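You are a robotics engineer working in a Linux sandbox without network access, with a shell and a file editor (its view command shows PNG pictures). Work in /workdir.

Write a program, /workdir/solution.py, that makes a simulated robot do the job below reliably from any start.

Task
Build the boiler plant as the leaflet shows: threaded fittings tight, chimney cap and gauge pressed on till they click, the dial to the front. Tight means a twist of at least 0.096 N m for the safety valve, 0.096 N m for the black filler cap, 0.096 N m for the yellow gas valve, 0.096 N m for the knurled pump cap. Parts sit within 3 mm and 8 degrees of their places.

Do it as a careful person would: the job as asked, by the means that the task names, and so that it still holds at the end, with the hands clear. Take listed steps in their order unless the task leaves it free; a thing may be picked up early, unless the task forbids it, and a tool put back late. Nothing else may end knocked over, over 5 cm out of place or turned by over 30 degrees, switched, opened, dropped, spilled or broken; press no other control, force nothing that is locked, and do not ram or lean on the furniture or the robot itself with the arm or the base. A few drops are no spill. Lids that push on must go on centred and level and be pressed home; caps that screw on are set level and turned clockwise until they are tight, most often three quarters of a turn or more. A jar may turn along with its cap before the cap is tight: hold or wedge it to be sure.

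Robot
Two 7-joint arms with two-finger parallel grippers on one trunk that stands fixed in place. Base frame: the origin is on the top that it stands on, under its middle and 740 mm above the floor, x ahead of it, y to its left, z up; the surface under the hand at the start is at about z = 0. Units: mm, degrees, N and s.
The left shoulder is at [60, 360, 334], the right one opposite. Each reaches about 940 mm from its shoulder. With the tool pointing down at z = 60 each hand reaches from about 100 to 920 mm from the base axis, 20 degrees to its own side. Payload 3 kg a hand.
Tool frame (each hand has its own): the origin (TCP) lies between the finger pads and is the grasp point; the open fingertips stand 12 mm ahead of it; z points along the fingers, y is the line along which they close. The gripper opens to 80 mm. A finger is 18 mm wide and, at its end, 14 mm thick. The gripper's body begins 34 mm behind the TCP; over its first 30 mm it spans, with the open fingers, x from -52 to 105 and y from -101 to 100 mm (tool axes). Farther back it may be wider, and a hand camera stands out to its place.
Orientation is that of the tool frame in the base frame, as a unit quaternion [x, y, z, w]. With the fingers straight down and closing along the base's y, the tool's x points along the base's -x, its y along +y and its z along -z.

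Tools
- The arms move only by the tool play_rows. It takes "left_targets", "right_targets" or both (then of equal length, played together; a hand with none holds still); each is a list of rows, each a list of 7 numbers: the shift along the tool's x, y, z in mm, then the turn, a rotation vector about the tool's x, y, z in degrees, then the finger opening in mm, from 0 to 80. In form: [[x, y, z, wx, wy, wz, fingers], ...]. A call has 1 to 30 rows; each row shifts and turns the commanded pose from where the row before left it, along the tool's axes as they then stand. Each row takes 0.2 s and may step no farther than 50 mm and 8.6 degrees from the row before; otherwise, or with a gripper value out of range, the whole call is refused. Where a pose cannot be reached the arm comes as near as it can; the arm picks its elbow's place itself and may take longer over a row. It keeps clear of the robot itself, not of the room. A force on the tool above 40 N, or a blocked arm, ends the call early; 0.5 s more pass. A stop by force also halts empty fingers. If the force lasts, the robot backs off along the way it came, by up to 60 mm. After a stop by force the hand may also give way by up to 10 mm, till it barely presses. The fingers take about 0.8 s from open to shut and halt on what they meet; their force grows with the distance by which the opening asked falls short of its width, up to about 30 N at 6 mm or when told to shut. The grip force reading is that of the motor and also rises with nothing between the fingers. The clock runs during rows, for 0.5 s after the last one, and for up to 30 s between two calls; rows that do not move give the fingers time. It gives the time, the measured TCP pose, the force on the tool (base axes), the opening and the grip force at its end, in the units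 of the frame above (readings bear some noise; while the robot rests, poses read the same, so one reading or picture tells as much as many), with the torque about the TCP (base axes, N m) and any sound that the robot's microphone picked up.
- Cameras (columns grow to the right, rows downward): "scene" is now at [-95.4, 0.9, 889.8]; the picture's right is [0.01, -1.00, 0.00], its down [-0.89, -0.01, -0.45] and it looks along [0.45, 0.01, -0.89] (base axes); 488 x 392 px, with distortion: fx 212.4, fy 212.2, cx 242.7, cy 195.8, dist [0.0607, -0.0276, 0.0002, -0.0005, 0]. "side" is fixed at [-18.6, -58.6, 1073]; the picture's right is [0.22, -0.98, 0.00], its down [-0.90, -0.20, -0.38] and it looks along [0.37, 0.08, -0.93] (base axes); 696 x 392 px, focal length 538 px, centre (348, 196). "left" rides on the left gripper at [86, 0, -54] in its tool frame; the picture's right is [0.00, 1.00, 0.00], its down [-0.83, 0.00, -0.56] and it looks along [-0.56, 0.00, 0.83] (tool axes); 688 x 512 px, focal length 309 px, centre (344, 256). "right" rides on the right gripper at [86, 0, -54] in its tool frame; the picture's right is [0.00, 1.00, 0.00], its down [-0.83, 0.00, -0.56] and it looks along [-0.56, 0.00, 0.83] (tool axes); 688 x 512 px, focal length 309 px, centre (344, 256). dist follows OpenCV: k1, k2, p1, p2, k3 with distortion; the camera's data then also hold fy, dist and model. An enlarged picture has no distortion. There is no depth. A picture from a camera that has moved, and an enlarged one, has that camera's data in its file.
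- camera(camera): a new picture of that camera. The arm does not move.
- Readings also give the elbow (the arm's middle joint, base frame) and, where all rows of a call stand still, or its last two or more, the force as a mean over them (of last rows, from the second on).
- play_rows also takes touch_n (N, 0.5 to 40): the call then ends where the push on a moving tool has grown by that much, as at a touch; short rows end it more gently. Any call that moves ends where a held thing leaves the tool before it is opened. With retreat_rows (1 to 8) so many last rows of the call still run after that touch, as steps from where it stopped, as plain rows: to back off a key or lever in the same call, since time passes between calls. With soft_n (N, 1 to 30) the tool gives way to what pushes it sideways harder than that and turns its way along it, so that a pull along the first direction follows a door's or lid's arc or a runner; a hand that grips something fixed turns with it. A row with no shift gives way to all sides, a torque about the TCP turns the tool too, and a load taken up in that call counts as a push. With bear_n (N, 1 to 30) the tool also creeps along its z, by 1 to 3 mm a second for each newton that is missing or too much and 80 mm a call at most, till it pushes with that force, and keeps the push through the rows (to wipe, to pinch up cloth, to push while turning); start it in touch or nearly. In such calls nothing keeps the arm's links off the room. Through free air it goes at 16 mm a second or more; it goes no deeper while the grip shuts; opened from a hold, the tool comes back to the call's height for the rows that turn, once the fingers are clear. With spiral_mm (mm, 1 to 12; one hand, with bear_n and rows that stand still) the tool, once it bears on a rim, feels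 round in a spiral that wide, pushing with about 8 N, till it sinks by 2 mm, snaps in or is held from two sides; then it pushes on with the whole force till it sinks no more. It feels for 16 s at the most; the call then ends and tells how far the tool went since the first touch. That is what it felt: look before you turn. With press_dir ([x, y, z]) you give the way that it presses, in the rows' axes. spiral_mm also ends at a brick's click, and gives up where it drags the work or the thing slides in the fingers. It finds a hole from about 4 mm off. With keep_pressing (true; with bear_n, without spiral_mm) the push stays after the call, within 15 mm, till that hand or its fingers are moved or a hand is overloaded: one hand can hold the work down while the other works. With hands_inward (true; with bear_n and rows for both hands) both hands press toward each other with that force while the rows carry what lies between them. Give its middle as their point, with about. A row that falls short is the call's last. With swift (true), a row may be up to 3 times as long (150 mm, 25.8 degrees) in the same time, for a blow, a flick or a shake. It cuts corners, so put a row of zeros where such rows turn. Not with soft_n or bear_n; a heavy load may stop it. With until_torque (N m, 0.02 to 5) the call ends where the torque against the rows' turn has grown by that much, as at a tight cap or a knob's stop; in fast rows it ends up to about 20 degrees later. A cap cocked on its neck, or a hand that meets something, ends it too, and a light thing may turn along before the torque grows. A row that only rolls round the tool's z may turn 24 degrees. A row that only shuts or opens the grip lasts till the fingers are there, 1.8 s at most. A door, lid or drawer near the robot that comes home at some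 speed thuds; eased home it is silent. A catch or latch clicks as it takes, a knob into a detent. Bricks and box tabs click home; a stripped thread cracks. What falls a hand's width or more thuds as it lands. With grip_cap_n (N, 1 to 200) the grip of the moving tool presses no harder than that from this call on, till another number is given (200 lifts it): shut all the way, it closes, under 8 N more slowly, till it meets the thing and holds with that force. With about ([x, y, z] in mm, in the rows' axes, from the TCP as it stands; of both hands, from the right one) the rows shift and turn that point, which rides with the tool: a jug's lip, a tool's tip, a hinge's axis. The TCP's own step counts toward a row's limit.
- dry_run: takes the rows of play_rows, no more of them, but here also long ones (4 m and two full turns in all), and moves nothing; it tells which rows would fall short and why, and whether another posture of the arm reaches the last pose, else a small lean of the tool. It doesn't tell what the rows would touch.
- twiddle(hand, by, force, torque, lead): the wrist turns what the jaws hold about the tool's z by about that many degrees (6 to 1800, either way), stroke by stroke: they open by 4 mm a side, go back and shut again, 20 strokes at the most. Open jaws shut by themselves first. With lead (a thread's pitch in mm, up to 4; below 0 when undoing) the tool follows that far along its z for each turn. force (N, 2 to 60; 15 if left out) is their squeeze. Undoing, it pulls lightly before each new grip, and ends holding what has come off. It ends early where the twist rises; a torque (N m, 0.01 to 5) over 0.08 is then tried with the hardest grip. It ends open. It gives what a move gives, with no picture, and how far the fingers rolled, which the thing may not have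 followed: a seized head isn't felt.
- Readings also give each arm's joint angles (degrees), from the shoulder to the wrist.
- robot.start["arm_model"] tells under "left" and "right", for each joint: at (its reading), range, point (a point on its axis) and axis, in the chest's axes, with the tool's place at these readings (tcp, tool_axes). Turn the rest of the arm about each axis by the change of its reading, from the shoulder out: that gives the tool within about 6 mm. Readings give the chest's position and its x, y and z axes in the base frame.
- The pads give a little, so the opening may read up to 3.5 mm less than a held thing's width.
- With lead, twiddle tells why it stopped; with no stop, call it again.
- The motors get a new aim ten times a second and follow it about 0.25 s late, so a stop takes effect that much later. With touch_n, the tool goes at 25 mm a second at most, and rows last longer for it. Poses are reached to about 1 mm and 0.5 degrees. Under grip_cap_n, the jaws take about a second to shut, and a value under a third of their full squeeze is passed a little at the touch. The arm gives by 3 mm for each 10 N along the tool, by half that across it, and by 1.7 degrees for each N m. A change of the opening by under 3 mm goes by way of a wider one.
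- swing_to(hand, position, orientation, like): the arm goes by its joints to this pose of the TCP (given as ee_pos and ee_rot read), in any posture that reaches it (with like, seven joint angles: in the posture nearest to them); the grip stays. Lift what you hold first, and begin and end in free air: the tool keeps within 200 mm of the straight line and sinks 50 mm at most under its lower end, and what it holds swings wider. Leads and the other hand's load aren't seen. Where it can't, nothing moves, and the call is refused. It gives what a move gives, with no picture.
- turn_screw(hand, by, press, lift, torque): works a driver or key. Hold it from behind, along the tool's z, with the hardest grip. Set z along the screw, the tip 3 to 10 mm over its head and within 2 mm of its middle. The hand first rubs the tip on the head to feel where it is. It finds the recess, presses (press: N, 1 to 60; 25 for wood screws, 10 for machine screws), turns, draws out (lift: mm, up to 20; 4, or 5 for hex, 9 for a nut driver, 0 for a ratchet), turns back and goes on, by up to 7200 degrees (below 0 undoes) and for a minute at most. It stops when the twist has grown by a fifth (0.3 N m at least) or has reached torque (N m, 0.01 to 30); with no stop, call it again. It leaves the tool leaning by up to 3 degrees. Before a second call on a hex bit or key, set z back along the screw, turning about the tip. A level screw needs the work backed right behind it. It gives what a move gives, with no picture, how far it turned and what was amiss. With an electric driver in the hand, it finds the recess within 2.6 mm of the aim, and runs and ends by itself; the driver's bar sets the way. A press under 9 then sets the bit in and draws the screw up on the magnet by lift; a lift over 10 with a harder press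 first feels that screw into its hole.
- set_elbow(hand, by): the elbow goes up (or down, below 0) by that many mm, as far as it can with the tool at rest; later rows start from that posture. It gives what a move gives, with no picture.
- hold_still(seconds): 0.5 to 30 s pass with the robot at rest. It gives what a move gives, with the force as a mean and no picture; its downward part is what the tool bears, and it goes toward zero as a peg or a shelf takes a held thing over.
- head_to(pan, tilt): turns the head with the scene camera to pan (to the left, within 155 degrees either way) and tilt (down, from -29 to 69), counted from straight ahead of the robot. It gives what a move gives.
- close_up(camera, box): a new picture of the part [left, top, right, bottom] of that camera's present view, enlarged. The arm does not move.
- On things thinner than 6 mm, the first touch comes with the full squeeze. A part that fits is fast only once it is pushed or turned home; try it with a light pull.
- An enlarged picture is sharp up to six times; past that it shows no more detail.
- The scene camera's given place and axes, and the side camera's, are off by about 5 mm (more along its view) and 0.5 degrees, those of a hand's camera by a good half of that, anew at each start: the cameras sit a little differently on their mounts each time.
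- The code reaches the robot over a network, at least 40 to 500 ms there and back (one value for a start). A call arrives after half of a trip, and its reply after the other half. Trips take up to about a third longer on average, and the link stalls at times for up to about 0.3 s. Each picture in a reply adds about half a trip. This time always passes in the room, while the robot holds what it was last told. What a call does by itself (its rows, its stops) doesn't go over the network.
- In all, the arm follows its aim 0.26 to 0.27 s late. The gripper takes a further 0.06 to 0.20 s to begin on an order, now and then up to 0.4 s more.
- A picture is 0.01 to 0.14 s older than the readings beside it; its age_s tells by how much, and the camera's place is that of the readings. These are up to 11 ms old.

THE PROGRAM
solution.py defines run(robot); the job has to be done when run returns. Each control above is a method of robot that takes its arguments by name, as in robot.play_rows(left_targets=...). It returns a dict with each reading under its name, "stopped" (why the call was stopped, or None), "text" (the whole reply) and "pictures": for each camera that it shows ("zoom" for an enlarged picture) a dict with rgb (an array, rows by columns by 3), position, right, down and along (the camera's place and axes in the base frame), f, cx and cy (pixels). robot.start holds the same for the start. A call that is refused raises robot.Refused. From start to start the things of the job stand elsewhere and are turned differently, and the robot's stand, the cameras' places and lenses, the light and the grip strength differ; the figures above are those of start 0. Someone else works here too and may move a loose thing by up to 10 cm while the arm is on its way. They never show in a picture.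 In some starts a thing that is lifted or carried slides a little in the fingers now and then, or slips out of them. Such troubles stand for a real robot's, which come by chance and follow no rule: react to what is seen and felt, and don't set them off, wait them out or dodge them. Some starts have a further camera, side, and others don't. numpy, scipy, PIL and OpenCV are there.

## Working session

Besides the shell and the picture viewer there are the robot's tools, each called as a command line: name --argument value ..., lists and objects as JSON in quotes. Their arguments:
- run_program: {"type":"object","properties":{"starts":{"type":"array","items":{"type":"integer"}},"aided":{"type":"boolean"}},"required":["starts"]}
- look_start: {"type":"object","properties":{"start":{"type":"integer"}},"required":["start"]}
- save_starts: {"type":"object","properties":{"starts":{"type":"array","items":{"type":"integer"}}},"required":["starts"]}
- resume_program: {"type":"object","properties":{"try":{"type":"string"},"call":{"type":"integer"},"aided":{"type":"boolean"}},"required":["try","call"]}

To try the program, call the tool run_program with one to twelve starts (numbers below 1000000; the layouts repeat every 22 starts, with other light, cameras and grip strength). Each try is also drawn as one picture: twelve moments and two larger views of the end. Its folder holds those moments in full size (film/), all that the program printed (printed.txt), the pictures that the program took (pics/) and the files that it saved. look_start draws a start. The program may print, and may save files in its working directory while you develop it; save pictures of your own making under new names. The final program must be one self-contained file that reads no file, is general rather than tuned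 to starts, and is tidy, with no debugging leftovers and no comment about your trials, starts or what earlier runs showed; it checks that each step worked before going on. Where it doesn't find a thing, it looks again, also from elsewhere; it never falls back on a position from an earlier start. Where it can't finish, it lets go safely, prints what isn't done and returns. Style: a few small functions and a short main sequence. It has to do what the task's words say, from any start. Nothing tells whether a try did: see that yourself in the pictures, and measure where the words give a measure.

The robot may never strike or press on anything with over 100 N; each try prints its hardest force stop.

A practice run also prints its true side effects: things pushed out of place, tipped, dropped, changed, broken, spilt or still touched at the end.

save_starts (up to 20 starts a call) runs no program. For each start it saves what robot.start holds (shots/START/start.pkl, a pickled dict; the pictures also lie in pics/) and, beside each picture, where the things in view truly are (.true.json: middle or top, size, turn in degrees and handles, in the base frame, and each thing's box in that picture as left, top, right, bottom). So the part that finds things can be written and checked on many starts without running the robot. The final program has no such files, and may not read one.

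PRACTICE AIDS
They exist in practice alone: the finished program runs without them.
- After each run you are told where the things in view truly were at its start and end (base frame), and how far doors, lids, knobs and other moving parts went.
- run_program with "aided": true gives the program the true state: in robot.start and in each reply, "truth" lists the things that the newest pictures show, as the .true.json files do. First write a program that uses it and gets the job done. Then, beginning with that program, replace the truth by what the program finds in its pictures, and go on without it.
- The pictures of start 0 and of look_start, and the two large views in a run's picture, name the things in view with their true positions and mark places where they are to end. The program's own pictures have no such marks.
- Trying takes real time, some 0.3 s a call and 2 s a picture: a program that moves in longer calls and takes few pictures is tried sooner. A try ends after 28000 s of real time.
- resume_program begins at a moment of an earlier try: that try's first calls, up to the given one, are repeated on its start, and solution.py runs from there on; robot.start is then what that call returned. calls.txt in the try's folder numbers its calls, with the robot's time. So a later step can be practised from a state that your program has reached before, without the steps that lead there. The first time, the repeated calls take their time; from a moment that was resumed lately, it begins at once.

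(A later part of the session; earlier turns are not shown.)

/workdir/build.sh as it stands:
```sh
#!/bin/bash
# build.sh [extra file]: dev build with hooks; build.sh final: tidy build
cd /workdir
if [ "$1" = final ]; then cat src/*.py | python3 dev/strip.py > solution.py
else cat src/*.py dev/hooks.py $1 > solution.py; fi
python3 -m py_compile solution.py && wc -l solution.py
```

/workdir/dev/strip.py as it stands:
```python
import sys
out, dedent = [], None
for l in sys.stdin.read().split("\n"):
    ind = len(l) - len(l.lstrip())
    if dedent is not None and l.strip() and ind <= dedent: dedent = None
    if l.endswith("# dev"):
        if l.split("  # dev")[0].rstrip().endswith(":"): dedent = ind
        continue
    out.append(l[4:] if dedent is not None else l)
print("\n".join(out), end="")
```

```bash
cd /workdir; sleep 200; tail -n 3 tmp/rehA.txt tmp/rehB.txt; pgrep -f g1.py; ./build.sh; cat limits; ls until margin omit skip 2>&1 | head; cp solution.py bak/solution_038.py
```

```text
==> tmp/rehA.txt <==
7 moves 23 cpu 60 safety_valve>T:8r burner:12l (fil 105/7) safety_valve:26r (saf 108/9) chimney_cap:11l gas_tank:14r wing_valve:11l pump_cap:10l (pum 18/17) (gas 78/6) yellow_pipe>T:9r yellow_pipe>H:20l blue_pipe:11l
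8 moves 23 cpu 54 wing_valve>H:11l gas_valve>H:5l left_saddle:12r right_saddle:10r (fil 102/7) (saf 108/9) chimney_cap:14l wing_valve:13l pump_cap:11l (pum 21/17) (gas 108/5) white_pipe>T:15r blue_pipe:10r
9 moves 21 cpu 49 safety_valve>H:4l right_saddle:15r burner:11l filler_cap:13l (fil 102/7) (saf 108/9) dome:13r chimney_cap:10l wing_valve:11r pump_cap:11l (pum 21/17) (gas 69/6)

==> tmp/rehB.txt <==
17 moves 25 cpu 64 NOGRASP-burner safety_valve>H:4l dome>T:7l yellow_pipe>T:9r white_pipe>H:5r NOGRASP-burner burner:12r (fil 105/7) (saf 108/9) chimney_cap:11l wing_valve:19r pump_cap:10l (pum 18/17) (gas 72/6) yellow_pipe>T:20l
18 moves 24 cpu 65 right_saddle>T:20l safety_valve>H:5l white_pipe>T:9r left_saddle:12l (fil 102/7) (saf 108/9) chimney_cap:10l pump:10l wing_valve:11r pump_cap:11r (pum 18/17) (gas 111/5) white_pipe>T:27r
19 moves 22 cpu 60 white_pipe>H:5r filler_cap:11l (fil 105/7) (saf 108/9) chimney_cap:15l pump>T:12r gas_tank:13l wing_valve:13l pump_cap:11l (pum 18/16) (gas 111/7)
2141 solution.py
9 4500
ls: cannot access 'until': No such file or directory
ls: cannot access 'margin': No such file or directory
ls: cannot access 'omit': No such file or directory
ls: cannot access 'skip': No such file or directory
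```

run_program --starts '[20,21,45,47,50,51,55,58,60,61,54,46]'

```text
start 20: the program ran to its end; ended at 2973 s after 1446 calls; force stops 0; side effects: none; picture: runs/038_start20/film.png
truly, at the start (base frame, mm): boiler bedplate middle [380.0, 0.0, 7.0], turned -90.0 degrees; ceramic burner middle [328.0, 331.0, 34.0], turned -78.0 degrees; boiler saddle middle [227.0, 438.0, 23.0], turned 29.0 degrees; boiler saddle middle [160.0, 138.0, 23.0], turned -62.0 degrees; copper boiler middle [479.0, 322.0, 47.0], turned -78.0 degrees; steam dome middle [222.0, -317.0, 25.0], turned -163.0 degrees; black chimney middle [288.0, 188.0, 40.0], turned -81.0 degrees; red gas tank middle [341.0, 221.0, 41.0], turned -78.0 degrees; blue water tank middle [422.0, 223.0, 34.0], turned -78.0 degrees; hand pump middle [206.0, 320.0, 34.0], turned 11.0 degrees; wing valve middle [572.0, -260.0, 10.0], turned 59.0 degrees; pump ram middle [297.0, -362.0, 34.0], turned 155.0 degrees; yellow gas pipe middle [359.0, -443.0, 21.0], turned -178.0 degrees; white feed pipe middle [408.0, 73.0, 29.0], turned 19.0 degrees; blue water pipe middle [368.0, -273.0, 17.0], turned 143.0 degrees; safety valve middle [327.0, -104.0, 30.0], turned 90.0 degrees
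truly, at the end (base frame, mm): boiler bedplate middle [380.0, 0.0, 7.0], turned -90.0 degrees; ceramic burner middle [407.0, 0.0, 32.0], turned -90.0 degrees; boiler saddle middle [425.0, 101.0, 31.0], turned -90.0 degrees; boiler saddle middle [425.0, -103.0, 31.0], turned -90.0 degrees; copper boiler middle [417.0, -1.0, 79.0], turned -90.0 degrees; steam dome middle [426.0, -9.0, 116.0], turned 70.0 degrees; black chimney middle [426.0, 67.0, 132.0], turned 144.0 degrees; red gas tank middle [326.0, 82.0, 39.0], turned -89.0 degrees; blue water tank middle [321.0, -114.0, 32.0], turned -34.0 degrees; hand pump middle [322.0, -26.0, 32.0], turned -90.0 degrees; wing valve middle [322.0, -18.0, 39.0], turned 79.0 degrees; pump ram middle [323.0, -47.0, 52.0], turned 21.0 degrees; yellow gas pipe middle [353.0, 56.0, 69.0], turned 0.0 degrees; white feed pipe middle [354.0, 19.0, 69.0], turned 180.0 degrees; blue water pipe middle [322.0, -92.0, 69.0], turned -91.0 degrees; safety valve middle [426.0, 27.0, 123.0], turned 18.0 degrees
The boiler plant is built.

start 21: the program ran to its end; ended at 2902 s after 1428 calls; force stops 0; side effects: none; picture: runs/038_start21/film.png
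truly, at the start (base frame, mm): boiler bedplate middle [380.0, 0.0, 7.0], turned -90.0 degrees; ceramic burner middle [328.0, 331.0, 34.0], turned -78.0 degrees; boiler saddle middle [376.0, 443.0, 23.0], turned -67.0 degrees; boiler saddle middle [249.0, 230.0, 33.0], turned -112.0 degrees; copper boiler middle [479.0, 322.0, 47.0], turned -78.0 degrees; steam dome middle [143.0, -195.0, 15.0], turned 87.0 degrees; black chimney middle [270.0, 191.0, 40.0], turned -78.0 degrees; red gas tank middle [136.0, 249.0, 31.0], turned 100.0 degrees; blue water tank middle [301.0, 448.0, 24.0], turned 163.0 degrees; hand pump middle [204.0, 430.0, 24.0], turned -136.0 degrees; wing valve middle [386.0, -455.0, 10.0], turned 76.0 degrees; pump ram middle [300.0, -86.0, 32.0], turned -115.0 degrees; yellow gas pipe middle [239.0, 55.0, 21.0], turned 150.0 degrees; white feed pipe middle [449.0, -330.0, 32.0], turned 22.0 degrees; blue water pipe middle [482.0, -19.0, 21.0], turned -84.0 degrees; safety valve middle [187.0, -377.0, 22.0], turned 46.0 degrees
truly, at the end (base frame, mm): boiler bedplate middle [380.0, 0.0, 7.0], turned -90.0 degrees; ceramic burner middle [408.0, 1.0, 32.0], turned -90.0 degrees; boiler saddle middle [425.0, -102.0, 31.0], turned -90.0 degrees; boiler saddle middle [425.0, 102.0, 31.0], turned -90.0 degrees; copper boiler middle [417.0, -1.0, 79.0], turned -90.0 degrees; steam dome middle [425.0, -10.0, 116.0], turned 30.0 degrees; black chimney middle [426.0, 67.0, 132.0], turned 10.0 degrees; red gas tank middle [326.0, 82.0, 39.0], turned -89.0 degrees; blue water tank middle [321.0, -113.0, 32.0], turned 171.0 degrees; hand pump middle [322.0, -25.0, 32.0], turned -90.0 degrees; wing valve middle [322.0, -17.0, 39.0], turned -100.0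 degrees; pump ram middle [323.0, -46.0, 52.0], turned -132.0 degrees; yellow gas pipe middle [353.0, 56.0, 69.0], turned 1.0 degrees; white feed pipe middle [354.0, 19.0, 69.0], turned -1.0 degrees; blue water pipe middle [322.0, -91.0, 69.0], turned 89.0 degrees; safety valve middle [425.0, 27.0, 123.0], turned 46.0 degrees
The boiler plant is built.

start 45: the program ran to its end; ended at 2949 s after 1492 calls; force stops 0; side effects: none; picture: runs/038_start45/film.png
truly, at the start (base frame, mm): boiler bedplate middle [380.0, -50.0, 7.0], turned -90.0 degrees; ceramic burner middle [328.0, 281.0, 34.0], turned -78.0 degrees; boiler saddle middle [367.0, 141.0, 33.0], turned -144.0 degrees; boiler saddle middle [244.0, -46.0, 23.0], turned -67.0 degrees; copper boiler middle [479.0, 272.0, 47.0], turned -78.0 degrees; steam dome middle [395.0, -204.0, 15.0], turned -169.0 degrees; black chimney middle [270.0, 141.0, 40.0], turned -78.0 degrees; red gas tank middle [227.0, 190.0, 41.0], turned 137.0 degrees; blue water tank middle [213.0, 283.0, 34.0], turned 8.0 degrees; hand pump middle [405.0, 302.0, 34.0], turned -78.0 degrees; wing valve middle [457.0, -176.0, 18.0], turned 162.0 degrees; pump ram middle [255.0, -171.0, 24.0], turned -46.0 degrees; yellow gas pipe middle [191.0, -183.0, 21.0], turned -132.0 degrees; white feed pipe middle [468.0, 42.0, 15.0], turned 59.0 degrees; blue water pipe middle [595.0, -392.0, 21.0], turned 91.0 degrees; safety valve middle [393.0, -503.0, 22.0], turned -12.0 degrees
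truly, at the end (base frame, mm): boiler bedplate middle [380.0, -50.0, 7.0], turned -90.0 degrees; ceramic burner middle [407.0, -50.0, 32.0], turned -90.0 degrees; boiler saddle middle [425.0, -151.0, 31.0], turned 90.0 degrees; boiler saddle middle [425.0, 53.0, 31.0], turned -90.0 degrees; copper boiler middle [416.0, -50.0, 79.0], turned -90.0 degrees; steam dome middle [425.0, -58.0, 116.0], turned -151.0 degrees; black chimney middle [425.0, 19.0, 132.0], turned -104.0 degrees; red gas tank middle [326.0, 32.0, 39.0], turned -89.0 degrees; blue water tank middle [322.0, -163.0, 32.0], turned -51.0 degrees; hand pump middle [322.0, -75.0, 32.0], turned -90.0 degrees; wing valve middle [322.0, -68.0, 39.0], turned -67.0 degrees; pump ram middle [322.0, -97.0, 52.0], turned -140.0 degrees; yellow gas pipe middle [353.0, 7.0, 69.0], turned 0.0 degrees; white feed pipe middle [354.0, -31.0, 69.0], turned 1.0 degrees; blue water pipe middle [321.0, -142.0, 69.0], turned 90.0 degrees; safety valve middle [425.0, -22.0, 123.0], turned -4.0 degrees
The boiler plant is built.

start 47: the program ran to its end; ended at 2611 s after 1371 calls; force stops 0; side effects: none; picture: runs/038_start47/film.png
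truly, at the start (base frame, mm): boiler bedplate middle [380.0, -50.0, 7.0], turned -90.0 degrees; ceramic burner middle [295.0, 434.0, 26.0], turned 144.0 degrees; boiler saddle middle [194.0, 190.0, 23.0], turned 65.0 degrees; boiler saddle middle [138.0, 66.0, 23.0], turned -68.0 degrees; copper boiler middle [482.0, 316.0, 47.0], turned -77.0 degrees; steam dome middle [419.0, -523.0, 15.0], turned -149.0 degrees; black chimney middle [274.0, 154.0, 40.0], turned -80.0 degrees; red gas tank middle [215.0, -43.0, 31.0], turned 126.0 degrees; blue water tank middle [193.0, 264.0, 29.0], turned -135.0 degrees; hand pump middle [354.0, 263.0, 34.0], turned 83.0 degrees; wing valve middle [605.0, -411.0, 6.0], turned -47.0 degrees; pump ram middle [416.0, -262.0, 34.0], turned -175.0 degrees; yellow gas pipe middle [217.0, -130.0, 21.0], turned 141.0 degrees; white feed pipe middle [510.0, -308.0, 31.0], turned -122.0 degrees; blue water pipe middle [560.0, -462.0, 21.0], turned -157.0 degrees; safety valve middle [491.0, -490.0, 22.0], turned 66.0 degrees
truly, at the end (base frame, mm): boiler bedplate middle [380.0, -50.0, 7.0], turned -90.0 degrees; ceramic burner middle [407.0, -49.0, 32.0], turned -90.0 degrees; boiler saddle middle [425.0, 52.0, 31.0], turned -90.0 degrees; boiler saddle middle [425.0, -152.0, 31.0], turned -90.0 degrees; copper boiler middle [416.0, -51.0, 79.0], turned -90.0 degrees; steam dome middle [425.0, -60.0, 116.0], turned -150.0 degrees; black chimney middle [426.0, 17.0, 132.0], turned -34.0 degrees; red gas tank middle [326.0, 33.0, 39.0], turned -89.0 degrees; blue water tank middle [321.0, -163.0, 32.0], turned 136.0 degrees; hand pump middle [322.0, -75.0, 32.0], turned -90.0 degrees; wing valve middle [321.0, -67.0, 39.0],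 turned 85.0 degrees; pump ram middle [322.0, -96.0, 52.0], turned 99.0 degrees; yellow gas pipe middle [353.0, 7.0, 69.0], turned -180.0 degrees; white feed pipe middle [354.0, -32.0, 69.0], turned 180.0 degrees; blue water pipe middle [322.0, -141.0, 69.0], turned -91.0 degrees; safety valve middle [425.0, -23.0, 123.0], turned -76.0 degrees
The boiler plant is built.

start 50: the program ran to its end; ended at 2614 s after 1399 calls; force stops 0; side effects: none; picture: runs/038_start50/film.png
truly, at the start (base frame, mm): boiler bedplate middle [380.0, 50.0, 7.0], turned -90.0 degrees; ceramic burner middle [206.0, 320.0, 34.0], turned -139.0 degrees; boiler saddle middle [283.0, 498.0, 23.0], turned 45.0 degrees; boiler saddle middle [569.0, 369.0, 23.0], turned 0.0 degrees; copper boiler middle [473.0, 379.0, 47.0], turned -77.0 degrees; steam dome middle [389.0, -385.0, 20.0], turned 153.0 degrees; black chimney middle [268.0, 243.0, 40.0], turned -77.0 degrees; red gas tank middle [369.0, 254.0, 41.0], turned 115.0 degrees; blue water tank middle [246.0, 45.0, 24.0], turned 41.0 degrees; hand pump middle [345.0, 498.0, 31.0], turned 81.0 degrees; wing valve middle [199.0, -141.0, 10.0], turned 83.0 degrees; pump ram middle [163.0, -170.0, 24.0], turned -119.0 degrees; yellow gas pipe middle [310.0, 114.0, 13.0], turned 6.0 degrees; white feed pipe middle [481.0, 141.0, 16.0], turned -2.0 degrees; blue water pipe middle [295.0, -49.0, 16.0], turned -118.0 degrees; safety valve middle [177.0, -281.0, 22.0], turned -98.0 degrees
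truly, at the end (base frame, mm): boiler bedplate middle [380.0, 50.0, 7.0], turned -90.0 degrees; ceramic burner middle [408.0, 50.0, 32.0], turned -90.0 degrees; boiler saddle middle [426.0, 152.0, 31.0], turned -90.0 degrees; boiler saddle middle [426.0, -52.0, 31.0], turned 90.0 degrees; copper boiler middle [417.0, 50.0, 79.0], turned -90.0 degrees; steam dome middle [426.0, 42.0, 116.0], turned -10.0 degrees; black chimney middle [426.0, 118.0, 132.0], turned -117.0 degrees; red gas tank middle [326.0, 132.0, 39.0], turned -89.0 degrees; blue water tank middle [322.0, -63.0, 32.0], turned 133.0 degrees; hand pump middle [322.0, 25.0, 32.0], turned -90.0 degrees; wing valve middle [323.0, 33.0, 39.0], turned 123.0 degrees; pump ram middle [323.0, 4.0, 52.0], turned 2.0 degrees; yellow gas pipe middle [353.0, 106.0, 69.0], turned -180.0 degrees; white feed pipe middle [355.0, 69.0, 69.0], turned 0.0 degrees; blue water pipe middle [323.0, -41.0, 69.0], turned 90.0 degrees; safety valve middle [426.0, 78.0, 123.0], turned -119.0 degrees
The boiler plant is built.

start 51: the program ran to its end; ended at 2567 s after 1298 calls; force stops 0; side effects: none; picture: runs/038_start51/film.png
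truly, at the start (base frame, mm): boiler bedplate middle [380.0, 50.0, 7.0], turned -90.0 degrees; ceramic burner middle [212.0, 488.0, 24.0], turned -172.0 degrees; boiler saddle middle [135.0, 137.0, 23.0], turned -147.0 degrees; boiler saddle middle [421.0, 500.0, 30.0], turned 17.0 degrees; copper boiler middle [461.0, 351.0, 47.0], turned -80.0 degrees; steam dome middle [441.0, -147.0, 25.0], turned 35.0 degrees; black chimney middle [270.0, 241.0, 40.0], turned -78.0 degrees; red gas tank middle [137.0, 242.0, 31.0], turned -176.0 degrees; blue water tank middle [198.0, 41.0, 24.0], turned -60.0 degrees; hand pump middle [346.0, 390.0, 34.0], turned -103.0 degrees; wing valve middle [262.0, -230.0, 20.0], turned -153.0 degrees; pump ram middle [376.0, -163.0, 34.0], turned 25.0 degrees; yellow gas pipe middle [611.0, -291.0, 7.0], turned 31.0 degrees; white feed pipe middle [486.0, -381.0, 21.0], turned -119.0 degrees; blue water pipe middle [213.0, -374.0, 21.0], turned 127.0 degrees; safety valve middle [251.0, 20.0, 8.0], turned 180.0 degrees
truly, at the end (base frame, mm): boiler bedplate middle [380.0, 50.0, 7.0], turned -90.0 degrees; ceramic burner middle [408.0, 50.0, 32.0], turned -90.0 degrees; boiler saddle middle [425.0, 153.0, 31.0], turned 90.0 degrees; boiler saddle middle [425.0, -51.0, 31.0], turned 90.0 degrees; copper boiler middle [417.0, 51.0, 79.0], turned -90.0 degrees; steam dome middle [426.0, 42.0, 116.0], turned 43.0 degrees; black chimney middle [426.0, 119.0, 132.0], turned 15.0 degrees; red gas tank middle [326.0, 133.0, 39.0], turned -89.0 degrees; blue water tank middle [321.0, -62.0, 32.0], turned -42.0 degrees; hand pump middle [322.0, 26.0, 32.0], turned -90.0 degrees; wing valve middle [322.0, 34.0, 39.0], turned -99.0 degrees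; pump ram middle [322.0, 4.0, 52.0], turned -126.0 degrees; yellow gas pipe middle [353.0, 106.0, 69.0], turned 180.0 degrees; white feed pipe middle [354.0, 70.0, 69.0], turned -179.0 degrees; blue water pipe middle [322.0, -40.0, 69.0], turned -91.0 degrees; safety valve middle [425.0, 79.0, 123.0], turned 65.0 degrees
The boiler plant is built.

start 55: the program ran to its end; ended at 2510 s after 1265 calls; force stops 0; side effects: none; picture: runs/038_start55/film.png
truly, at the start (base frame, mm): boiler bedplate middle [380.0, 0.0, 7.0], turned -90.0 degrees; ceramic burner middle [218.0, 445.0, 26.0], turned 57.0 degrees; boiler saddle middle [157.0, 259.0, 23.0], turned 17.0 degrees; boiler saddle middle [169.0, 181.0, 23.0], turned -130.0 degrees; copper boiler middle [479.0, 322.0, 47.0], turned -78.0 degrees; steam dome middle [459.0, -438.0, 15.0], turned -158.0 degrees; black chimney middle [270.0, 191.0, 40.0], turned -78.0 degrees; red gas tank middle [219.0, 86.0, 31.0], turned 7.0 degrees; blue water tank middle [321.0, 379.0, 34.0], turned 137.0 degrees; hand pump middle [405.0, 352.0, 34.0], turned -78.0 degrees; wing valve middle [186.0, -90.0, 10.0], turned 163.0 degrees; pump ram middle [435.0, -61.0, 32.0], turned -115.0 degrees; yellow gas pipe middle [268.0, -176.0, 21.0], turned -150.0 degrees; white feed pipe middle [154.0, -163.0, 21.0], turned 149.0 degrees; blue water pipe middle [191.0, -363.0, 21.0], turned -56.0 degrees; safety valve middle [299.0, -318.0, 32.0], turned -102.0 degrees
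truly, at the end (base frame, mm): boiler bedplate middle [380.0, 0.0, 7.0], turned -90.0 degrees; ceramic burner middle [408.0, 0.0, 32.0], turned -90.0 degrees; boiler saddle middle [424.0, -102.0, 31.0], turned -90.0 degrees; boiler saddle middle [424.0, 102.0, 31.0], turned 90.0 degrees; copper boiler middle [415.0, 1.0, 79.0], turned -90.0 degrees; steam dome middle [424.0, -9.0, 116.0], turned -59.0 degrees; black chimney middle [425.0, 69.0, 132.0], turned 114.0 degrees; red gas tank middle [326.0, 82.0, 39.0], turned -90.0 degrees; blue water tank middle [322.0, -113.0, 32.0], turned -170.0 degrees; hand pump middle [322.0, -25.0, 32.0], turned -90.0 degrees; wing valve middle [322.0, -17.0, 39.0], turned -169.0 degrees; pump ram middle [322.0, -46.0, 52.0], turned 101.0 degrees; yellow gas pipe middle [352.0, 55.0, 69.0], turned 0.0 degrees; white feed pipe middle [353.0, 19.0, 69.0], turned 1.0 degrees; blue water pipe middle [322.0, -91.0, 69.0], turned -91.0 degrees; safety valve middle [424.0, 29.0, 123.0], turned -40.0 degrees
The boiler plant is built.

start 58: the program ran to its end; ended at 2598 s after 1381 calls; force stops 0; side effects: none; picture: runs/038_start58/film.png
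truly, at the start (base frame, mm): boiler bedplate middle [380.0, 50.0, 7.0], turned -90.0 degrees; ceramic burner middle [328.0, 381.0, 34.0], turned -78.0 degrees; boiler saddle middle [232.0, 103.0, 23.0], turned -89.0 degrees; boiler saddle middle [172.0, 194.0, 23.0], turned 159.0 degrees; copper boiler middle [479.0, 372.0, 47.0], turned -78.0 degrees; steam dome middle [262.0, -44.0, 15.0], turned 143.0 degrees; black chimney middle [270.0, 241.0, 40.0], turned -78.0 degrees; red gas tank middle [208.0, 443.0, 41.0], turned 85.0 degrees; blue water tank middle [237.0, 313.0, 34.0], turned 11.0 degrees; hand pump middle [405.0, 402.0, 34.0], turned -78.0 degrees; wing valve middle [437.0, -242.0, 20.0], turned -99.0 degrees; pump ram middle [166.0, -159.0, 24.0], turned -4.0 degrees; yellow gas pipe middle [491.0, -56.0, 21.0], turned 131.0 degrees; white feed pipe middle [360.0, 85.0, 29.0], turned -156.0 degrees; blue water pipe middle [440.0, -397.0, 21.0], turned 123.0 degrees; safety valve middle [518.0, -335.0, 32.0], turned -65.0 degrees
truly, at the end (base frame, mm): boiler bedplate middle [380.0, 50.0, 7.0], turned -90.0 degrees; ceramic burner middle [408.0, 50.0, 32.0], turned -90.0 degrees; boiler saddle middle [425.0, 152.0, 31.0], turned -90.0 degrees; boiler saddle middle [425.0, -52.0, 31.0], turned 90.0 degrees; copper boiler middle [417.0, 50.0, 79.0], turned -90.0 degrees; steam dome middle [426.0, 41.0, 116.0], turned -77.0 degrees; black chimney middle [426.0, 118.0, 132.0], turned -93.0 degrees; red gas tank middle [326.0, 132.0, 39.0], turned -89.0 degrees; blue water tank middle [322.0, -63.0, 32.0], turned -73.0 degrees; hand pump middle [322.0, 25.0, 32.0], turned -90.0 degrees; wing valve middle [323.0, 33.0, 39.0], turned 95.0 degrees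; pump ram middle [322.0, 4.0, 52.0], turned -128.0 degrees; yellow gas pipe middle [353.0, 106.0, 69.0], turned 180.0 degrees; white feed pipe middle [355.0, 69.0, 69.0], turned 179.0 degrees; blue water pipe middle [322.0, -41.0, 69.0], turned -91.0 degrees; safety valve middle [426.0, 78.0, 123.0], turned 149.0 degrees
The boiler plant is built.

start 60: the program ran to its end; ended at 2827 s after 1449 calls; force stops 1, the hardest at 40 N; side effects: none; picture: runs/038_start60/film.png
truly, at the start (base frame, mm): boiler bedplate middle [380.0, 50.0, 7.0], turned -90.0 degrees; ceramic burner middle [277.0, 385.0, 34.0], turned 108.0 degrees; boiler saddle middle [187.0, 454.0, 23.0], turned 123.0 degrees; boiler saddle middle [190.0, 329.0, 23.0], turned 33.0 degrees; copper boiler middle [479.0, 372.0, 47.0], turned -78.0 degrees; steam dome middle [154.0, -169.0, 15.0], turned 113.0 degrees; black chimney middle [270.0, 241.0, 40.0], turned -78.0 degrees; red gas tank middle [194.0, 170.0, 31.0], turned -50.0 degrees; blue water tank middle [202.0, 257.0, 29.0], turned -86.0 degrees; hand pump middle [405.0, 402.0, 34.0], turned -78.0 degrees; wing valve middle [173.0, -24.0, 10.0], turned 168.0 degrees; pump ram middle [203.0, -359.0, 24.0], turned -159.0 degrees; yellow gas pipe middle [334.0, -170.0, 31.0], turned 136.0 degrees; white feed pipe middle [254.0, -31.0, 21.0], turned -1.0 degrees; blue water pipe middle [436.0, -196.0, 31.0], turned 77.0 degrees; safety valve middle [419.0, -358.0, 32.0], turned -87.0 degrees
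truly, at the end (base frame, mm): boiler bedplate middle [380.0, 50.0, 7.0], turned -90.0 degrees; ceramic burner middle [408.0, 50.0, 32.0], turned -90.0 degrees; boiler saddle middle [425.0, 152.0, 31.0], turned -90.0 degrees; boiler saddle middle [425.0, -52.0, 31.0], turned 90.0 degrees; copper boiler middle [417.0, 50.0, 79.0], turned -90.0 degrees; steam dome middle [426.0, 40.0, 116.0], turned -92.0 degrees; black chimney middle [426.0, 118.0, 132.0], turned -47.0 degrees; red gas tank middle [326.0, 132.0, 39.0], turned -89.0 degrees; blue water tank middle [321.0, -63.0, 32.0], turned 39.0 degrees; hand pump middle [322.0, 25.0, 32.0], turned -90.0 degrees; wing valve middle [322.0, 33.0, 39.0], turned 5.0 degrees; pump ram middle [321.0, 4.0, 52.0], turned -38.0 degrees; yellow gas pipe middle [353.0, 106.0, 69.0], turned 1.0 degrees; white feed pipe middle [355.0, 69.0, 69.0], turned 0.0 degrees; blue water pipe middle [321.0, -40.0, 69.0], turned -90.0 degrees; safety valve middle [426.0, 78.0, 123.0], turned 52.0 degrees
The boiler plant is built.

start 61: the program ran to its end; ended at 3002 s after 1486 calls; force stops 0; side effects: none; picture: runs/038_start61/film.png
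truly, at the start (base frame, mm): boiler bedplate middle [380.0, 50.0, 7.0], turned -90.0 degrees; ceramic burner middle [220.0, 268.0, 34.0], turned -81.0 degrees; boiler saddle middle [330.0, 384.0, 33.0], turned -169.0 degrees; boiler saddle middle [175.0, 170.0, 23.0], turned 53.0 degrees; copper boiler middle [483.0, 381.0, 47.0], turned -78.0 degrees; steam dome middle [419.0, -103.0, 19.0], turned 57.0 degrees; black chimney middle [274.0, 250.0, 40.0], turned -78.0 degrees; red gas tank middle [361.0, 302.0, 41.0], turned -69.0 degrees; blue water tank middle [262.0, 396.0, 34.0], turned -77.0 degrees; hand pump middle [409.0, 412.0, 34.0], turned -78.0 degrees; wing valve middle [573.0, -196.0, 10.0], turned -43.0 degrees; pump ram middle [447.0, -171.0, 34.0], turned -174.0 degrees; yellow gas pipe middle [486.0, 111.0, 11.0], turned 100.0 degrees; white feed pipe middle [445.0, -34.0, 29.0], turned 135.0 degrees; blue water pipe middle [258.0, -321.0, 31.0], turned 31.0 degrees; safety valve middle [400.0, 51.0, 30.0], turned -80.0 degrees
truly, at the end (base frame, mm): boiler bedplate middle [380.0, 50.0, 7.0], turned -90.0 degrees; ceramic burner middle [407.0, 51.0, 32.0], turned -90.0 degrees; boiler saddle middle [425.0, -52.0, 31.0], turned -90.0 degrees; boiler saddle middle [425.0, 152.0, 31.0], turned -90.0 degrees; copper boiler middle [417.0, 50.0, 79.0], turned -90.0 degrees; steam dome middle [425.0, 41.0, 116.0], turned 178.0 degrees; black chimney middle [426.0, 118.0, 132.0], turned -113.0 degrees; red gas tank middle [326.0, 132.0, 39.0], turned -90.0 degrees; blue water tank middle [322.0, -62.0, 32.0], turned -175.0 degrees; hand pump middle [322.0, 26.0, 32.0], turned -90.0 degrees; wing valve middle [322.0, 34.0, 39.0], turned -124.0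 degrees; pump ram middle [322.0, 4.0, 52.0], turned 40.0 degrees; yellow gas pipe middle [353.0, 107.0, 69.0], turned -179.0 degrees; white feed pipe middle [355.0, 69.0, 69.0], turned 180.0 degrees; blue water pipe middle [322.0, -40.0, 69.0], turned -91.0 degrees; safety valve middle [426.0, 78.0, 123.0], turned 34.0 degrees
The boiler plant is built.

start 54: the program ran to its end; ended at 3514 s after 1699 calls; force stops 0; side effects: none; picture: runs/038_start54/film.png
truly, at the start (base frame, mm): boiler bedplate middle [380.0, 50.0, 7.0], turned -90.0 degrees; ceramic burner middle [328.0, 381.0, 34.0], turned -78.0 degrees; boiler saddle middle [201.0, 404.0, 33.0], turned 41.0 degrees; boiler saddle middle [203.0, 319.0, 31.0], turned -105.0 degrees; copper boiler middle [479.0, 372.0, 47.0], turned -78.0 degrees; steam dome middle [347.0, -413.0, 15.0], turned -23.0 degrees; black chimney middle [311.0, 218.0, 40.0], turned 59.0 degrees; red gas tank middle [150.0, 88.0, 31.0], turned 177.0 degrees; blue water tank middle [209.0, 167.0, 24.0], turned -146.0 degrees; hand pump middle [405.0, 402.0, 34.0], turned -78.0 degrees; wing valve middle [231.0, -5.0, 10.0], turned -52.0 degrees; pump ram middle [418.0, -415.0, 24.0], turned -19.0 degrees; yellow gas pipe middle [444.0, -206.0, 31.0], turned 98.0 degrees; white feed pipe middle [181.0, -263.0, 21.0], turned -86.0 degrees; blue water pipe middle [192.0, -334.0, 7.0], turned -138.0 degrees; safety valve middle [363.0, 70.0, 30.0], turned 137.0 degrees
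truly, at the end (base frame, mm): boiler bedplate middle [380.0, 50.0, 7.0], turned -90.0 degrees; ceramic burner middle [407.0, 49.0, 32.0], turned -90.0 degrees; boiler saddle middle [425.0, -52.0, 31.0], turned -90.0 degrees; boiler saddle middle [426.0, 152.0, 31.0], turned -90.0 degrees; copper boiler middle [417.0, 50.0, 79.0], turned -90.0 degrees; steam dome middle [425.0, 42.0, 116.0], turned -101.0 degrees; black chimney middle [426.0, 119.0, 132.0], turned 48.0 degrees; red gas tank middle [326.0, 132.0, 39.0], turned -90.0 degrees; blue water tank middle [322.0, -63.0, 32.0], turned -85.0 degrees; hand pump middle [323.0, 25.0, 32.0], turned -90.0 degrees; wing valve middle [323.0, 33.0, 39.0], turned -170.0 degrees; pump ram middle [323.0, 5.0, 52.0], turned 123.0 degrees; yellow gas pipe middle [353.0, 105.0, 69.0], turned 0.0 degrees; white feed pipe middle [355.0, 70.0, 69.0], turned -180.0 degrees; blue water pipe middle [190.0, -337.0, 7.0], turned -143.0 degrees; safety valve middle [426.0, 78.0, 123.0], turned -129.0 degrees
Stopped: dev limit
Not done: blue pipe

start 46: the program ran to its end; ended at 2499 s after 1278 calls; force stops 0; side effects: none; picture: runs/038_start46/film.png
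truly, at the start (base frame, mm): boiler bedplate middle [255.0, 99.0, 7.0], turned 22.0 degrees; ceramic burner middle [318.0, 445.0, 34.0], turned -73.0 degrees; boiler saddle middle [174.0, 346.0, 23.0], turned 11.0 degrees; boiler saddle middle [161.0, 434.0, 23.0], turned 27.0 degrees; copper boiler middle [469.0, 450.0, 47.0], turned -73.0 degrees; steam dome middle [417.0, -214.0, 25.0], turned -44.0 degrees; black chimney middle [273.0, 301.0, 40.0], turned -73.0 degrees; red gas tank middle [378.0, 322.0, 41.0], turned 23.0 degrees; blue water tank middle [490.0, 196.0, 24.0], turned -83.0 degrees; hand pump middle [392.0, 473.0, 34.0], turned -73.0 degrees; wing valve middle [465.0, 2.0, 10.0], turned -50.0 degrees; pump ram middle [158.0, -90.0, 24.0], turned -29.0 degrees; yellow gas pipe middle [260.0, 45.0, 29.0], turned -179.0 degrees; white feed pipe middle [291.0, -23.0, 21.0], turned 88.0 degrees; blue water pipe middle [593.0, -190.0, 21.0], turned -164.0 degrees; safety valve middle [517.0, -127.0, 32.0], turned -80.0 degrees
truly, at the end (base frame, mm): boiler bedplate middle [255.0, 98.0, 7.0], turned 22.0 degrees; ceramic burner middle [244.0, 123.0, 32.0], turned 22.0 degrees; boiler saddle middle [143.0, 101.0, 31.0], turned 22.0 degrees; boiler saddle middle [333.0, 178.0, 31.0], turned 22.0 degrees; copper boiler middle [242.0, 132.0, 79.0], turned 22.0 degrees; steam dome middle [247.0, 143.0, 116.0], turned -124.0 degrees; black chimney middle [176.0, 114.0, 132.0], turned 13.0 degrees; red gas tank middle [199.0, 17.0, 39.0], turned 23.0 degrees; blue water tank middle [382.0, 86.0, 32.0], turned 104.0 degrees; hand pump middle [300.0, 54.0, 32.0], turned 22.0 degrees; pump ram middle [319.0, 62.0, 52.0], turned 178.0 degrees; yellow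 gas pipe middle [213.0, 52.0, 69.0], turned -67.0 degrees; white feed pipe middle [248.0, 67.0, 69.0], turned 112.0 degrees; blue water pipe middle [361.0, 78.0, 69.0], turned 22.0 degrees; safety valve middle [212.0, 129.0, 123.0], turned -15.0 degrees; black filler cap middle [280.0, 157.0, 111.0], turned -57.0 degrees
The boiler plant is built.
```

```bash
cd /workdir; export OMP_NUM_THREADS=1; python3 dev/stats.py 038 2>&1 | tail -30; grep -il "crack\|strip" runs/038_*/log.txt; for r in runs/038_start*; do echo "== $r"; grep "TROUBLE\|NOGRASP\|SITS NOT\|SEARCHED\|thud\|GIVEUP" $r/log.txt | cut -c14-150; done
```

```text
left saddle   sits 0.08/0.37 z -0.08 [-1.22  0.97] xy<1.8 rot<3.2 | insp 0.36/0.46 hover 0.48/0.54 sight 0.25/0.40 solo 3/14 | miss 7/14 z0 0.29
right saddle  sits 0.33/0.39 z -0.05 [-0.39  0.79] xy<1.3 rot<2.1 | insp 0.43/0.48 hover 0.45/0.55 sight 0.30/0.39 solo 1/12 | miss 3/12 z0 0.72
burner        sits 0.33/0.44 z  0.24 [-0.45  0.97] xy<1.4 rot<1.2 | insp 0.46/0.56 hover 0.51/0.61 sight 0.45/0.55 solo 0/12 | miss 3/12 z0 0.09
boiler        sits 0.26/0.40 z  0.03 [-0.57  0.59] xy<1.0 rot<0.8 | insp 0.39/0.47 hover 0.41/0.46 sight 0.26/0.35 solo 0/12 | miss 2/12 z0 0.40
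filler cap    sits 0.32/0.47 z  0.01 [-0.60  3.20] xy<1.1 rot<1.3 | insp 0.40/0.54 hover 0.41/0.51 sight 0.36/0.47 solo 0/12 | miss 0/12 z0 0.15
safety valve  sits 0.27/0.37 z -0.17 [-0.90  3.10] xy<0.8 rot<1.6 | insp 0.47/0.53 hover 0.46/0.53 sight 0.42/0.49 solo 1/15 | miss 0/15 z0 0.12
chimney       sits 0.34/0.50 z -0.06 [-1.80  0.29] xy<1.5 rot<1.4 | insp 0.49/0.67 hover 0.59/0.67 sight 0.46/0.54 solo 0/12 | miss 1/12 z0 0.19
dome          sits 0.30/0.45 z -0.11 [-0.93  0.24] xy<1.2 rot<1.5 | insp 0.33/0.51 hover 0.38/0.49 sight 0.32/0.49 solo 1/12 | miss 2/12 z0 0.00
gauge         sits 0.23/0.36 z -0.10 [-1.42  0.51] xy<1.0 rot<4.1 | insp 0.45/0.53 hover 0.45/0.48 sight 0.37/0.45 solo 0/12 | miss 1/12 z0 0.07
chimney cap   sits 0.35/0.53 z -0.18 [-0.54  1.05] xy<0.8 rot<1.4 | insp 0.49/0.56 hover 0.47/0.51 sight 0.41/0.51 solo 0/12 | miss 0/12 z0 1.21
pump          sits 0.33/0.47 z  0.26 [-0.31  0.87] xy<1.0 rot<1.4 | insp 0.36/0.57 hover 0.52/0.58 sight 0.38/0.45 solo 0/12 | miss 7/12 z0 0.25
water tank    sits 0.34/0.45 z  0.14 [-0.26  0.32] xy<1.2 rot<1.4 | insp 0.42/0.53 hover 0.43/0.48 sight 0.29/0.36 solo 0/12 | miss 6/12 z0 0.65
gas tank      sits 0.30/0.46 z -0.01 [-0.86  0.63] xy<1.7 rot<2.0 | insp 0.56/0.64 hover 0.52/0.60 sight 0.27/0.46 solo 0/12 | miss 7/12 z0 -0.07
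wing valve    sits 0.35/0.48 z -0.31 [-0.66 -0.03] xy<0.9 rot<0.4 | insp 0.35/0.41 hover 0.00/0.50 sight 0.33/0.44 solo 0/13 | miss 1/13 z0 0.07
pump cap      sits 0.34/0.41 z  0.04 [-0.97  3.19] xy<0.4 rot<1.7 | insp 0.37/0.44 hover 0.33/0.45 sight 0.27/0.34 solo 0/12 | miss 6/12 z0 0.37
gas valve     sits 0.31/0.40 z  0.30 [-0.19  3.18] xy<0.6 rot<1.2 | insp 0.28/0.46 hover 0.34/0.47 sight 0.30/0.42 solo 0/15 | miss 0/15 z0 0.21
pump ram      sits 0.39/0.50 z  0.30 [-0.19  0.43] xy<1.1 rot<1.0 | insp 0.53/0.61 hover 0.43/0.62 sight 0.43/0.52 solo 0/14 | miss 3/14 z0 0.59
yellow pipe   sits 0.30/0.42 z -0.24 [-0.72  0.82] xy<0.7 rot<1.0 | insp 0.44/0.51 hover 0.46/0.50 sight 0.29/0.46 solo 0/15 | miss 3/15 z0 -0.32
white pipe    sits 0.35/0.46 z -0.40 [-0.88 -0.09] xy<0.8 rot<0.9 | insp 0.37/0.51 hover 0.41/0.51 sight 0.30/0.47 solo 0/17 | miss 5/17 z0 -0.06
blue pipe     sits 0.30/0.42 z -0.18 [-0.62  0.04] xy<0.7 rot<1.2 | insp 0.36/0.49 hover 0.42/0.51 sight 0.40/0.47 solo 0/13 | miss 1/13 z0 -0.13
== runs/038_start20
 t 527.0] TROUBLE the burner is not where it was
 t 575.4] SEARCHED burner [408.   4.   0.] [437.  -7.  41.] 0.54 0.73
 t1234.4] TROUBLE the dome is not where it was
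 t1294.5] SEARCHED dome [ 352. -141.    0.] [ 254. -181.   15.] 0.44 0.73
== runs/038_start21
 t 585.9] NOGRASP filler cap [ 233. -275.   19.]
 t 627.2] TROUBLE the gauge is not where it was
 t 679.0] SEARCHED gauge [ 304. -231.    0.] [ 305. -230.   40.] 0.36 0.66
 t1299.0] TROUBLE the dome is not where it was
 t1359.0] SEARCHED dome [270. -90.   0.] [ 209. -138.   16.] 0.53 0.83
 t1603.6] TROUBLE the left arm cannot bring the pump where it should
== runs/038_start45
 t 381.1] TROUBLE the left saddle is not where it was
 t 432.1] SEARCHED left saddle [317. -19.   0.] [255. -61.  13.] 0.42 0.91
 t 778.3] TROUBLE the filler cap is not where it was
 t 831.5] SEARCHED filler cap [305. -97.   0.] [205. -83.  10.] 0.46 0.58
 t 863.2] TROUBLE the filler cap is not where it was
 t 914.3] SEARCHED filler cap [206. -82.   0.] [210. -86.  10.] 0.45 0.65
== runs/038_start46
== runs/038_start47
 t1354.4] TROUBLE the wing valve is not where it was
 t1490.5] SEARCHED wing valve [349. 353.   0.] [327. 264.  15.] 0.19 0.52
== runs/038_start50
 t 452.9] TROUBLE the right arm cannot bring the burner where it should
== runs/038_start51
== runs/038_start54
 t 368.0] TROUBLE the burner is not where it was
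 t 398.9] SITS NOT left saddle 0.13 [-1.03  1.29 -1.22] [-0.87  0.24 -0.58] 0.14
 t 408.8] SITS NOT left saddle 0.08 [-0.95 -1.02 -0.75] [ 0.91 -0.03  1.26] 0.13
 t 430.9] SEARCHED burner [413. 152.   0.] [400. 173.  48.] 0.51 0.59
 t 438.1] SITS NOT left saddle 0.08 [ 0.03 -0.53  0.13] [-0.16  0.27  0.31] 0.10
 t 438.1] TROUBLE the left saddle is not where it was
 t 486.5] SEARCHED left saddle [424. 151.   0.] [432. 145.   1.] 0.29 0.22
 t 496.3] NOGRASP left saddle [426. 148.  21.]
 t 760.5] TROUBLE the boiler is not where it was
 t 811.4] SEARCHED boiler [480. 372.   0.] [476. 399.  47.] 0.48 0.58
 t1478.3] TROUBLE the dome is not where it was
 t1533.8] SEARCHED dome [ 410. -238.    0.] [ 389. -248.   25.] 0.38 0.61
 t1764.5] TROUBLE the pump is not where it was
 t1823.3] SEARCHED pump [405. 402.   0.] [399. 424.  35.] 0.46 0.65
 t3146.9] TROUBLE the blue pipe is not where it was
 t3280.8] SEARCHED blue pipe [ 237. -296.    0.] [ 189. -337.    7.] 0.21 0.76
 t3320.8] NOGRASP blue pipe [ 190. -338.    7.]
 t3354.4] NOGRASP blue pipe [ 190. -338.    7.]
 t3391.5] NOGRASP blue pipe [ 189. -337.    6.]
 t3400.9] NOGRASP blue pipe [ 189. -337.    6.]
 t3410.3] NOGRASP blue pipe [ 189. -337.    6.]
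 t3419.9] NOGRASP blue pipe [ 189. -337.    6.]
 t3429.5] NOGRASP blue pipe [ 189. -337.    6.]
 t3439.3] NOGRASP blue pipe [ 189. -337.    6.]
 t3439.3] GIVEUP blue pipe
 t3502.2] NOGRASP blue pipe [ 189. -337.    6.]
== runs/038_start55
== runs/038_start58
 t 260.1] TROUBLE the left saddle does not come away with the hand
 t1040.9] TROUBLE the dome is not where it was
 t1095.5] SEARCHED dome [319. -16.   0.] [210. -32.  15.] 0.45 0.81
== runs/038_start60
 t 220.7] TROUBLE the white pipe is not where it was
 t 265.6] SEARCHED white pipe [ 318. -106.    0.] [281. -69.  12.] 0.32 0.72
 t 424.7] TROUBLE the right saddle is not where it was
 t 482.9] SEARCHED right saddle [425. -55.   0.] [399. -41.  24.] 0.45 0.37
 t1637.1] TROUBLE the pump cap is not where it was
 t1698.2] SEARCHED pump cap [ 341. -350.    0.] [ 340. -349.   23.] 0.42 0.68
 t2587.9] TROUBLE the right arm cannot bring the white pipe where it should
== runs/038_start61
 t 143.1] NOGRASP burner [219. 269.  34.]
 t 143.1] TROUBLE the burner cannot be moved aside
 t 340.2] NOGRASP burner [219. 269.  34.]
 t 340.2] TROUBLE the burner cannot be moved aside
 t 349.6] NOGRASP burner [219. 269.  34.]
 t 349.6] TROUBLE the burner cannot be moved aside
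 t2524.8] TROUBLE the yellow pipe is not where it was
 t2578.1] SEARCHED yellow pipe [350. 305.   0.] [331. 324.  16.] 0.33 0.54
```

```bash
cd /workdir; export OMP_NUM_THREADS=1; cat dev/ends.py | head -30; python3 dev/ends.py tmp/ends.png 480 runs/038_start{20,21,45,46,47,50,51,55,58,60,61,54}; awk '/t31[0-4]|t30[5-9]/' runs/038_start54/log.txt | grep -v "view\|guess\|choose\|travel" | cut -c14-220 | tail -32
```

```text
# ends.py out run... : the last four whole pictures of each run, cropped round the plant and turned upright
exec(open('/workdir/dev/lib.py').read())
boot(0); rows=[]; px=int(sys.argv[2])
for run in sys.argv[3:]:
    vs=[]
    for p in sorted(glob.glob(f'runs/{run}/views/*.pkl'))[::-1]:
        v=load_view(p)
        if v.f<320: vs.append(v)
        if len(vs)==4: break
    c=carry(vs[0].world['bedplate'],[(0,0,60)])[0]
    rows.append(np.hstack([crop(v,c,165,px=px,tag=run) for v in vs]))
cv2.imwrite(sys.argv[1],np.vstack(rows)[...,::-1])
 t3083.0]   play l 4  [364.8  69.8  94.4] F [ 0.6  0.2 -0.1] T [-0.02 -0.02 -0.01] w 10.7 
 t3084.7]   play l 8 {'touch_n': 5} [366.7  69.7  90.7] F [-0.7  0.9 -0.1] T [0.02 0.02 0.01] w 10.7 row 5: touch; 
 t3084.7] lowered white pipe [-0.19  0.48  5.09]
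 t3087.4]   play l 10 {'bear_n': 8, 'spiral_mm': 3, 'press_dir': [0.14345072596541464, 0.471956944601241, 0.8698727100344376]} [366.5  69.9  84.6] F [-1.3  0.5  0.5] T [ 0.03  0.   -0.02] w 10.7 row 10: it s
 t3087.4] spiral white pipe [-0.39  0.68 -1.01]
 t3088.6]   play l 1  [366.5  70.   84.5] F [ 0.2  0.5 -0.3] T [0.   0.03 0.02] w 16.5 
 t3090.4]   play l 5  [369.3  57.5 108.4] F [-0.6  0.9 -0.1] T [ 0.03  0.01 -0.01] w 16.5 
 t3090.4] CHECKPOINT 1489 white pipe False rss 312
 t3093.9]   play l 11  [374.4  75.8 201.8] F [-0.3  0.1  1. ] T [-0.01  0.01  0.02] w 16.5 
 t3100.1]   play l 23  [333.8  68.6 200.1] F [-0.2  0.1  0.1] T [-0.01 -0.04  0.01] w 16.5 
 t3100.1] sits white pipe 0.52 [ 0.65  0.33 -0.34] [-0.01 -0.2  -0.  ] 0
 t3100.1] CHECKPOINT 1495 white pipe True rss 312
 t3105.1]   play l 16  [368.9 581.9 358.1] F [ 0.8  0.  -0.8] T [ 0.01  0.01 -0.02] w 16.5 
 t3112.2]   play r 31  [ 311.7 -304.5  145.1] F [-0.4 -0.5 -0.4] T [ 0.03  0.02 -0.01] w 16.8 
 t3113.1]   play r 31  [ 310.  -301.9  143.5] F [ 0.7  0.2 -0.4] T [0.04 0.01 0.03] w 16.8 
 t3117.2]   play r 12  [ 283.9 -500.1  185.6] F [ 0.2 -0.2  0.2] T [0.   0.01 0.  ] w 16.8 
 t3117.2]   flip [108, -39]
 t3117.2] inspect blue pipe 0.39 0.41 [ 191. -334.    6.] tilt 92 d[-0.46  0.94 -0.45] tilt 2.1 yaw 0.5
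 t3117.2] PLAN blue pipe 15.25 left 11.90 27.90 [-8.98 11.25 34.96] lean 25 []
 t3126.8]   play r 22  [ 369.6 -578.3  359.1] F [-0.3  0.5 -0.2] T [0.01 0.02 0.01] w 16.8 
 t3126.8] DRY left 18 0 [ 188. -317.   17.] (row 18: meet the robot's body; 3.0 mm and 0.0 degrees; another posture of the arm reaches the last pose)
 t3126.8] DRY left 18 70 [ 188. -317.   17.] (row 18: meet the robot's body; 5.0 mm and 0.0 degrees; no clear posture reaches the last pose from here; it does with the tool
 t3134.5]   play l 37  [ 255.  -246.7   96.3] F [ 0.5 -0.6 -0.3] T [-0.03  0.   -0.01] w 27.9 
 t3137.0]   play l 37  [ 196.  -309.1   35.8] F [ 0.5 -0.2 -0.1] T [-0.01 -0.01  0.  ] w 27.9 
 t3137.0] hover blue pipe 0.57 209.00 d[-0.32 -0.1  -1.63] tilt 0.2 yaw -0.0
 t3139.1]   play l 3  [ 194.6 -313.4   33. ] F [-0.2  0.6  0.2] T [0. 0. 0.] w 27.9 
 t3141.1]   play l 6 {'touch_n': 5} [ 190.3 -317.5   17.8] F [ 0.3  1.3 -0.4] T [-0.01 -0.02  0.  ] w 27.9 
 t3142.4]   play l 1  [ 190.  -317.5   18.1] F [-0.6 -0.1  0.3] T [ 0.01  0.   -0.02] w 10.5 
 t3142.4] gripped blue pipe 10.5 11.90 -0.65 -0.92 0.64 25.5
 t3144.2]   play l 8 {'touch_n': 12} [ 190.  -317.6   30. ] F [ 0.5 -1.   0. ] T [0.02 0.02 0.  ] w 10.4  left hand out of reach, approached as far as the arm can: row 5 (row 5: the arm would meet the robot'
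 t3146.9]   play l 26  [ 235.7 -278.8   51.8] F [2.2 0.5 1.1] T [-0.04  0.16 -0.03] w 0.0 row 8: the held thing left the tool; 
 t3146.9] TROUBLE the blue pipe is not where it wasTraceback (most recent call last):
  File "/workdir/dev/ends.py", line 10, in <module>
    c=carry(vs[0].world['bedplate'],[(0,0,60)])[0]
            ~~^^^
IndexError: list index out of range
```

View /workdir/tmp/ends.png

```text
The path /workdir/tmp/ends.png does not exist. Please provide a valid path.
```

```bash
cd /workdir; export OMP_NUM_THREADS=1; python3 dev/ends.py tmp/ends1.png 400 038_start{20,21,45,46}; python3 dev/ends.py tmp/ends2.png 400 038_start{47,50,51,55};  python3 dev/ends.py tmp/ends3.png 400 038_start{58,60,61}; grep -h "stroke" runs/038_start*/log.txt | awk '{print $NF}' | sort | uniq -c; for r in runs/038_start*; do echo $r $(grep -c "snap" $r/log.txt) $(grep -i -c "crack" $r/log.txt) "|" $(grep " stroke .* 3$" $r/log.txt | sed 's/.*stroke \([0-9]*\) \([-0-9.]*\) T \([-0-9.]*\).*/n\1:\2/' | tr '\n' ' '); done; grep -h "stopped\|force on\|above 40\|overload" runs/038_start60/log.txt | head
```

```text
   1416 0
     49 1
     48 2
     48 3
runs/038_start20 2 0 | n15:4.49 n14:2.28 n81:1.73 n15:4.54
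runs/038_start21 2 0 | n15:1.86 n14:9.65 n70:1.44 n15:6.45
runs/038_start45 2 0 | n15:3.52 n14:0.00 n81:6.03 n15:3.73
runs/038_start46 2 0 | n16:1.63 n14:2.80 n81:3.23 n15:4.92
runs/038_start47 2 0 | n16:5.41 n14:11.03 n81:2.10 n15:5.26
runs/038_start50 2 0 | n15:1.45 n15:0.37 n81:9.51 n18:4.59
runs/038_start51 2 0 | n16:3.45 n14:-0.36 n80:2.37 n21:5.84
runs/038_start54 2 0 | n15:4.80 n14:4.71 n81:6.56 n21:3.36
runs/038_start55 2 0 | n15:3.01 n14:2.28 n70:2.34 n15:6.09
runs/038_start58 2 0 | n15:0.62 n14:24.92 n80:8.98 n22:5.15
runs/038_start60 2 0 | n16:0.99 n14:2.79 n81:2.46 n20:4.92
runs/038_start61 2 0 | n15:2.11 n14:20.05 n80:0.79 n21:3.12
[3748 cpu 172 t2423.7]   play l 32  [520.1 155.8 224.1] F [-0.8  0.9  0.1] T [-0.02 -0.01  0.02] w 31.7 row 15: the force on the tool passed its limit at 40 N ;  stops so far: 1, the hardest at 40 N
```

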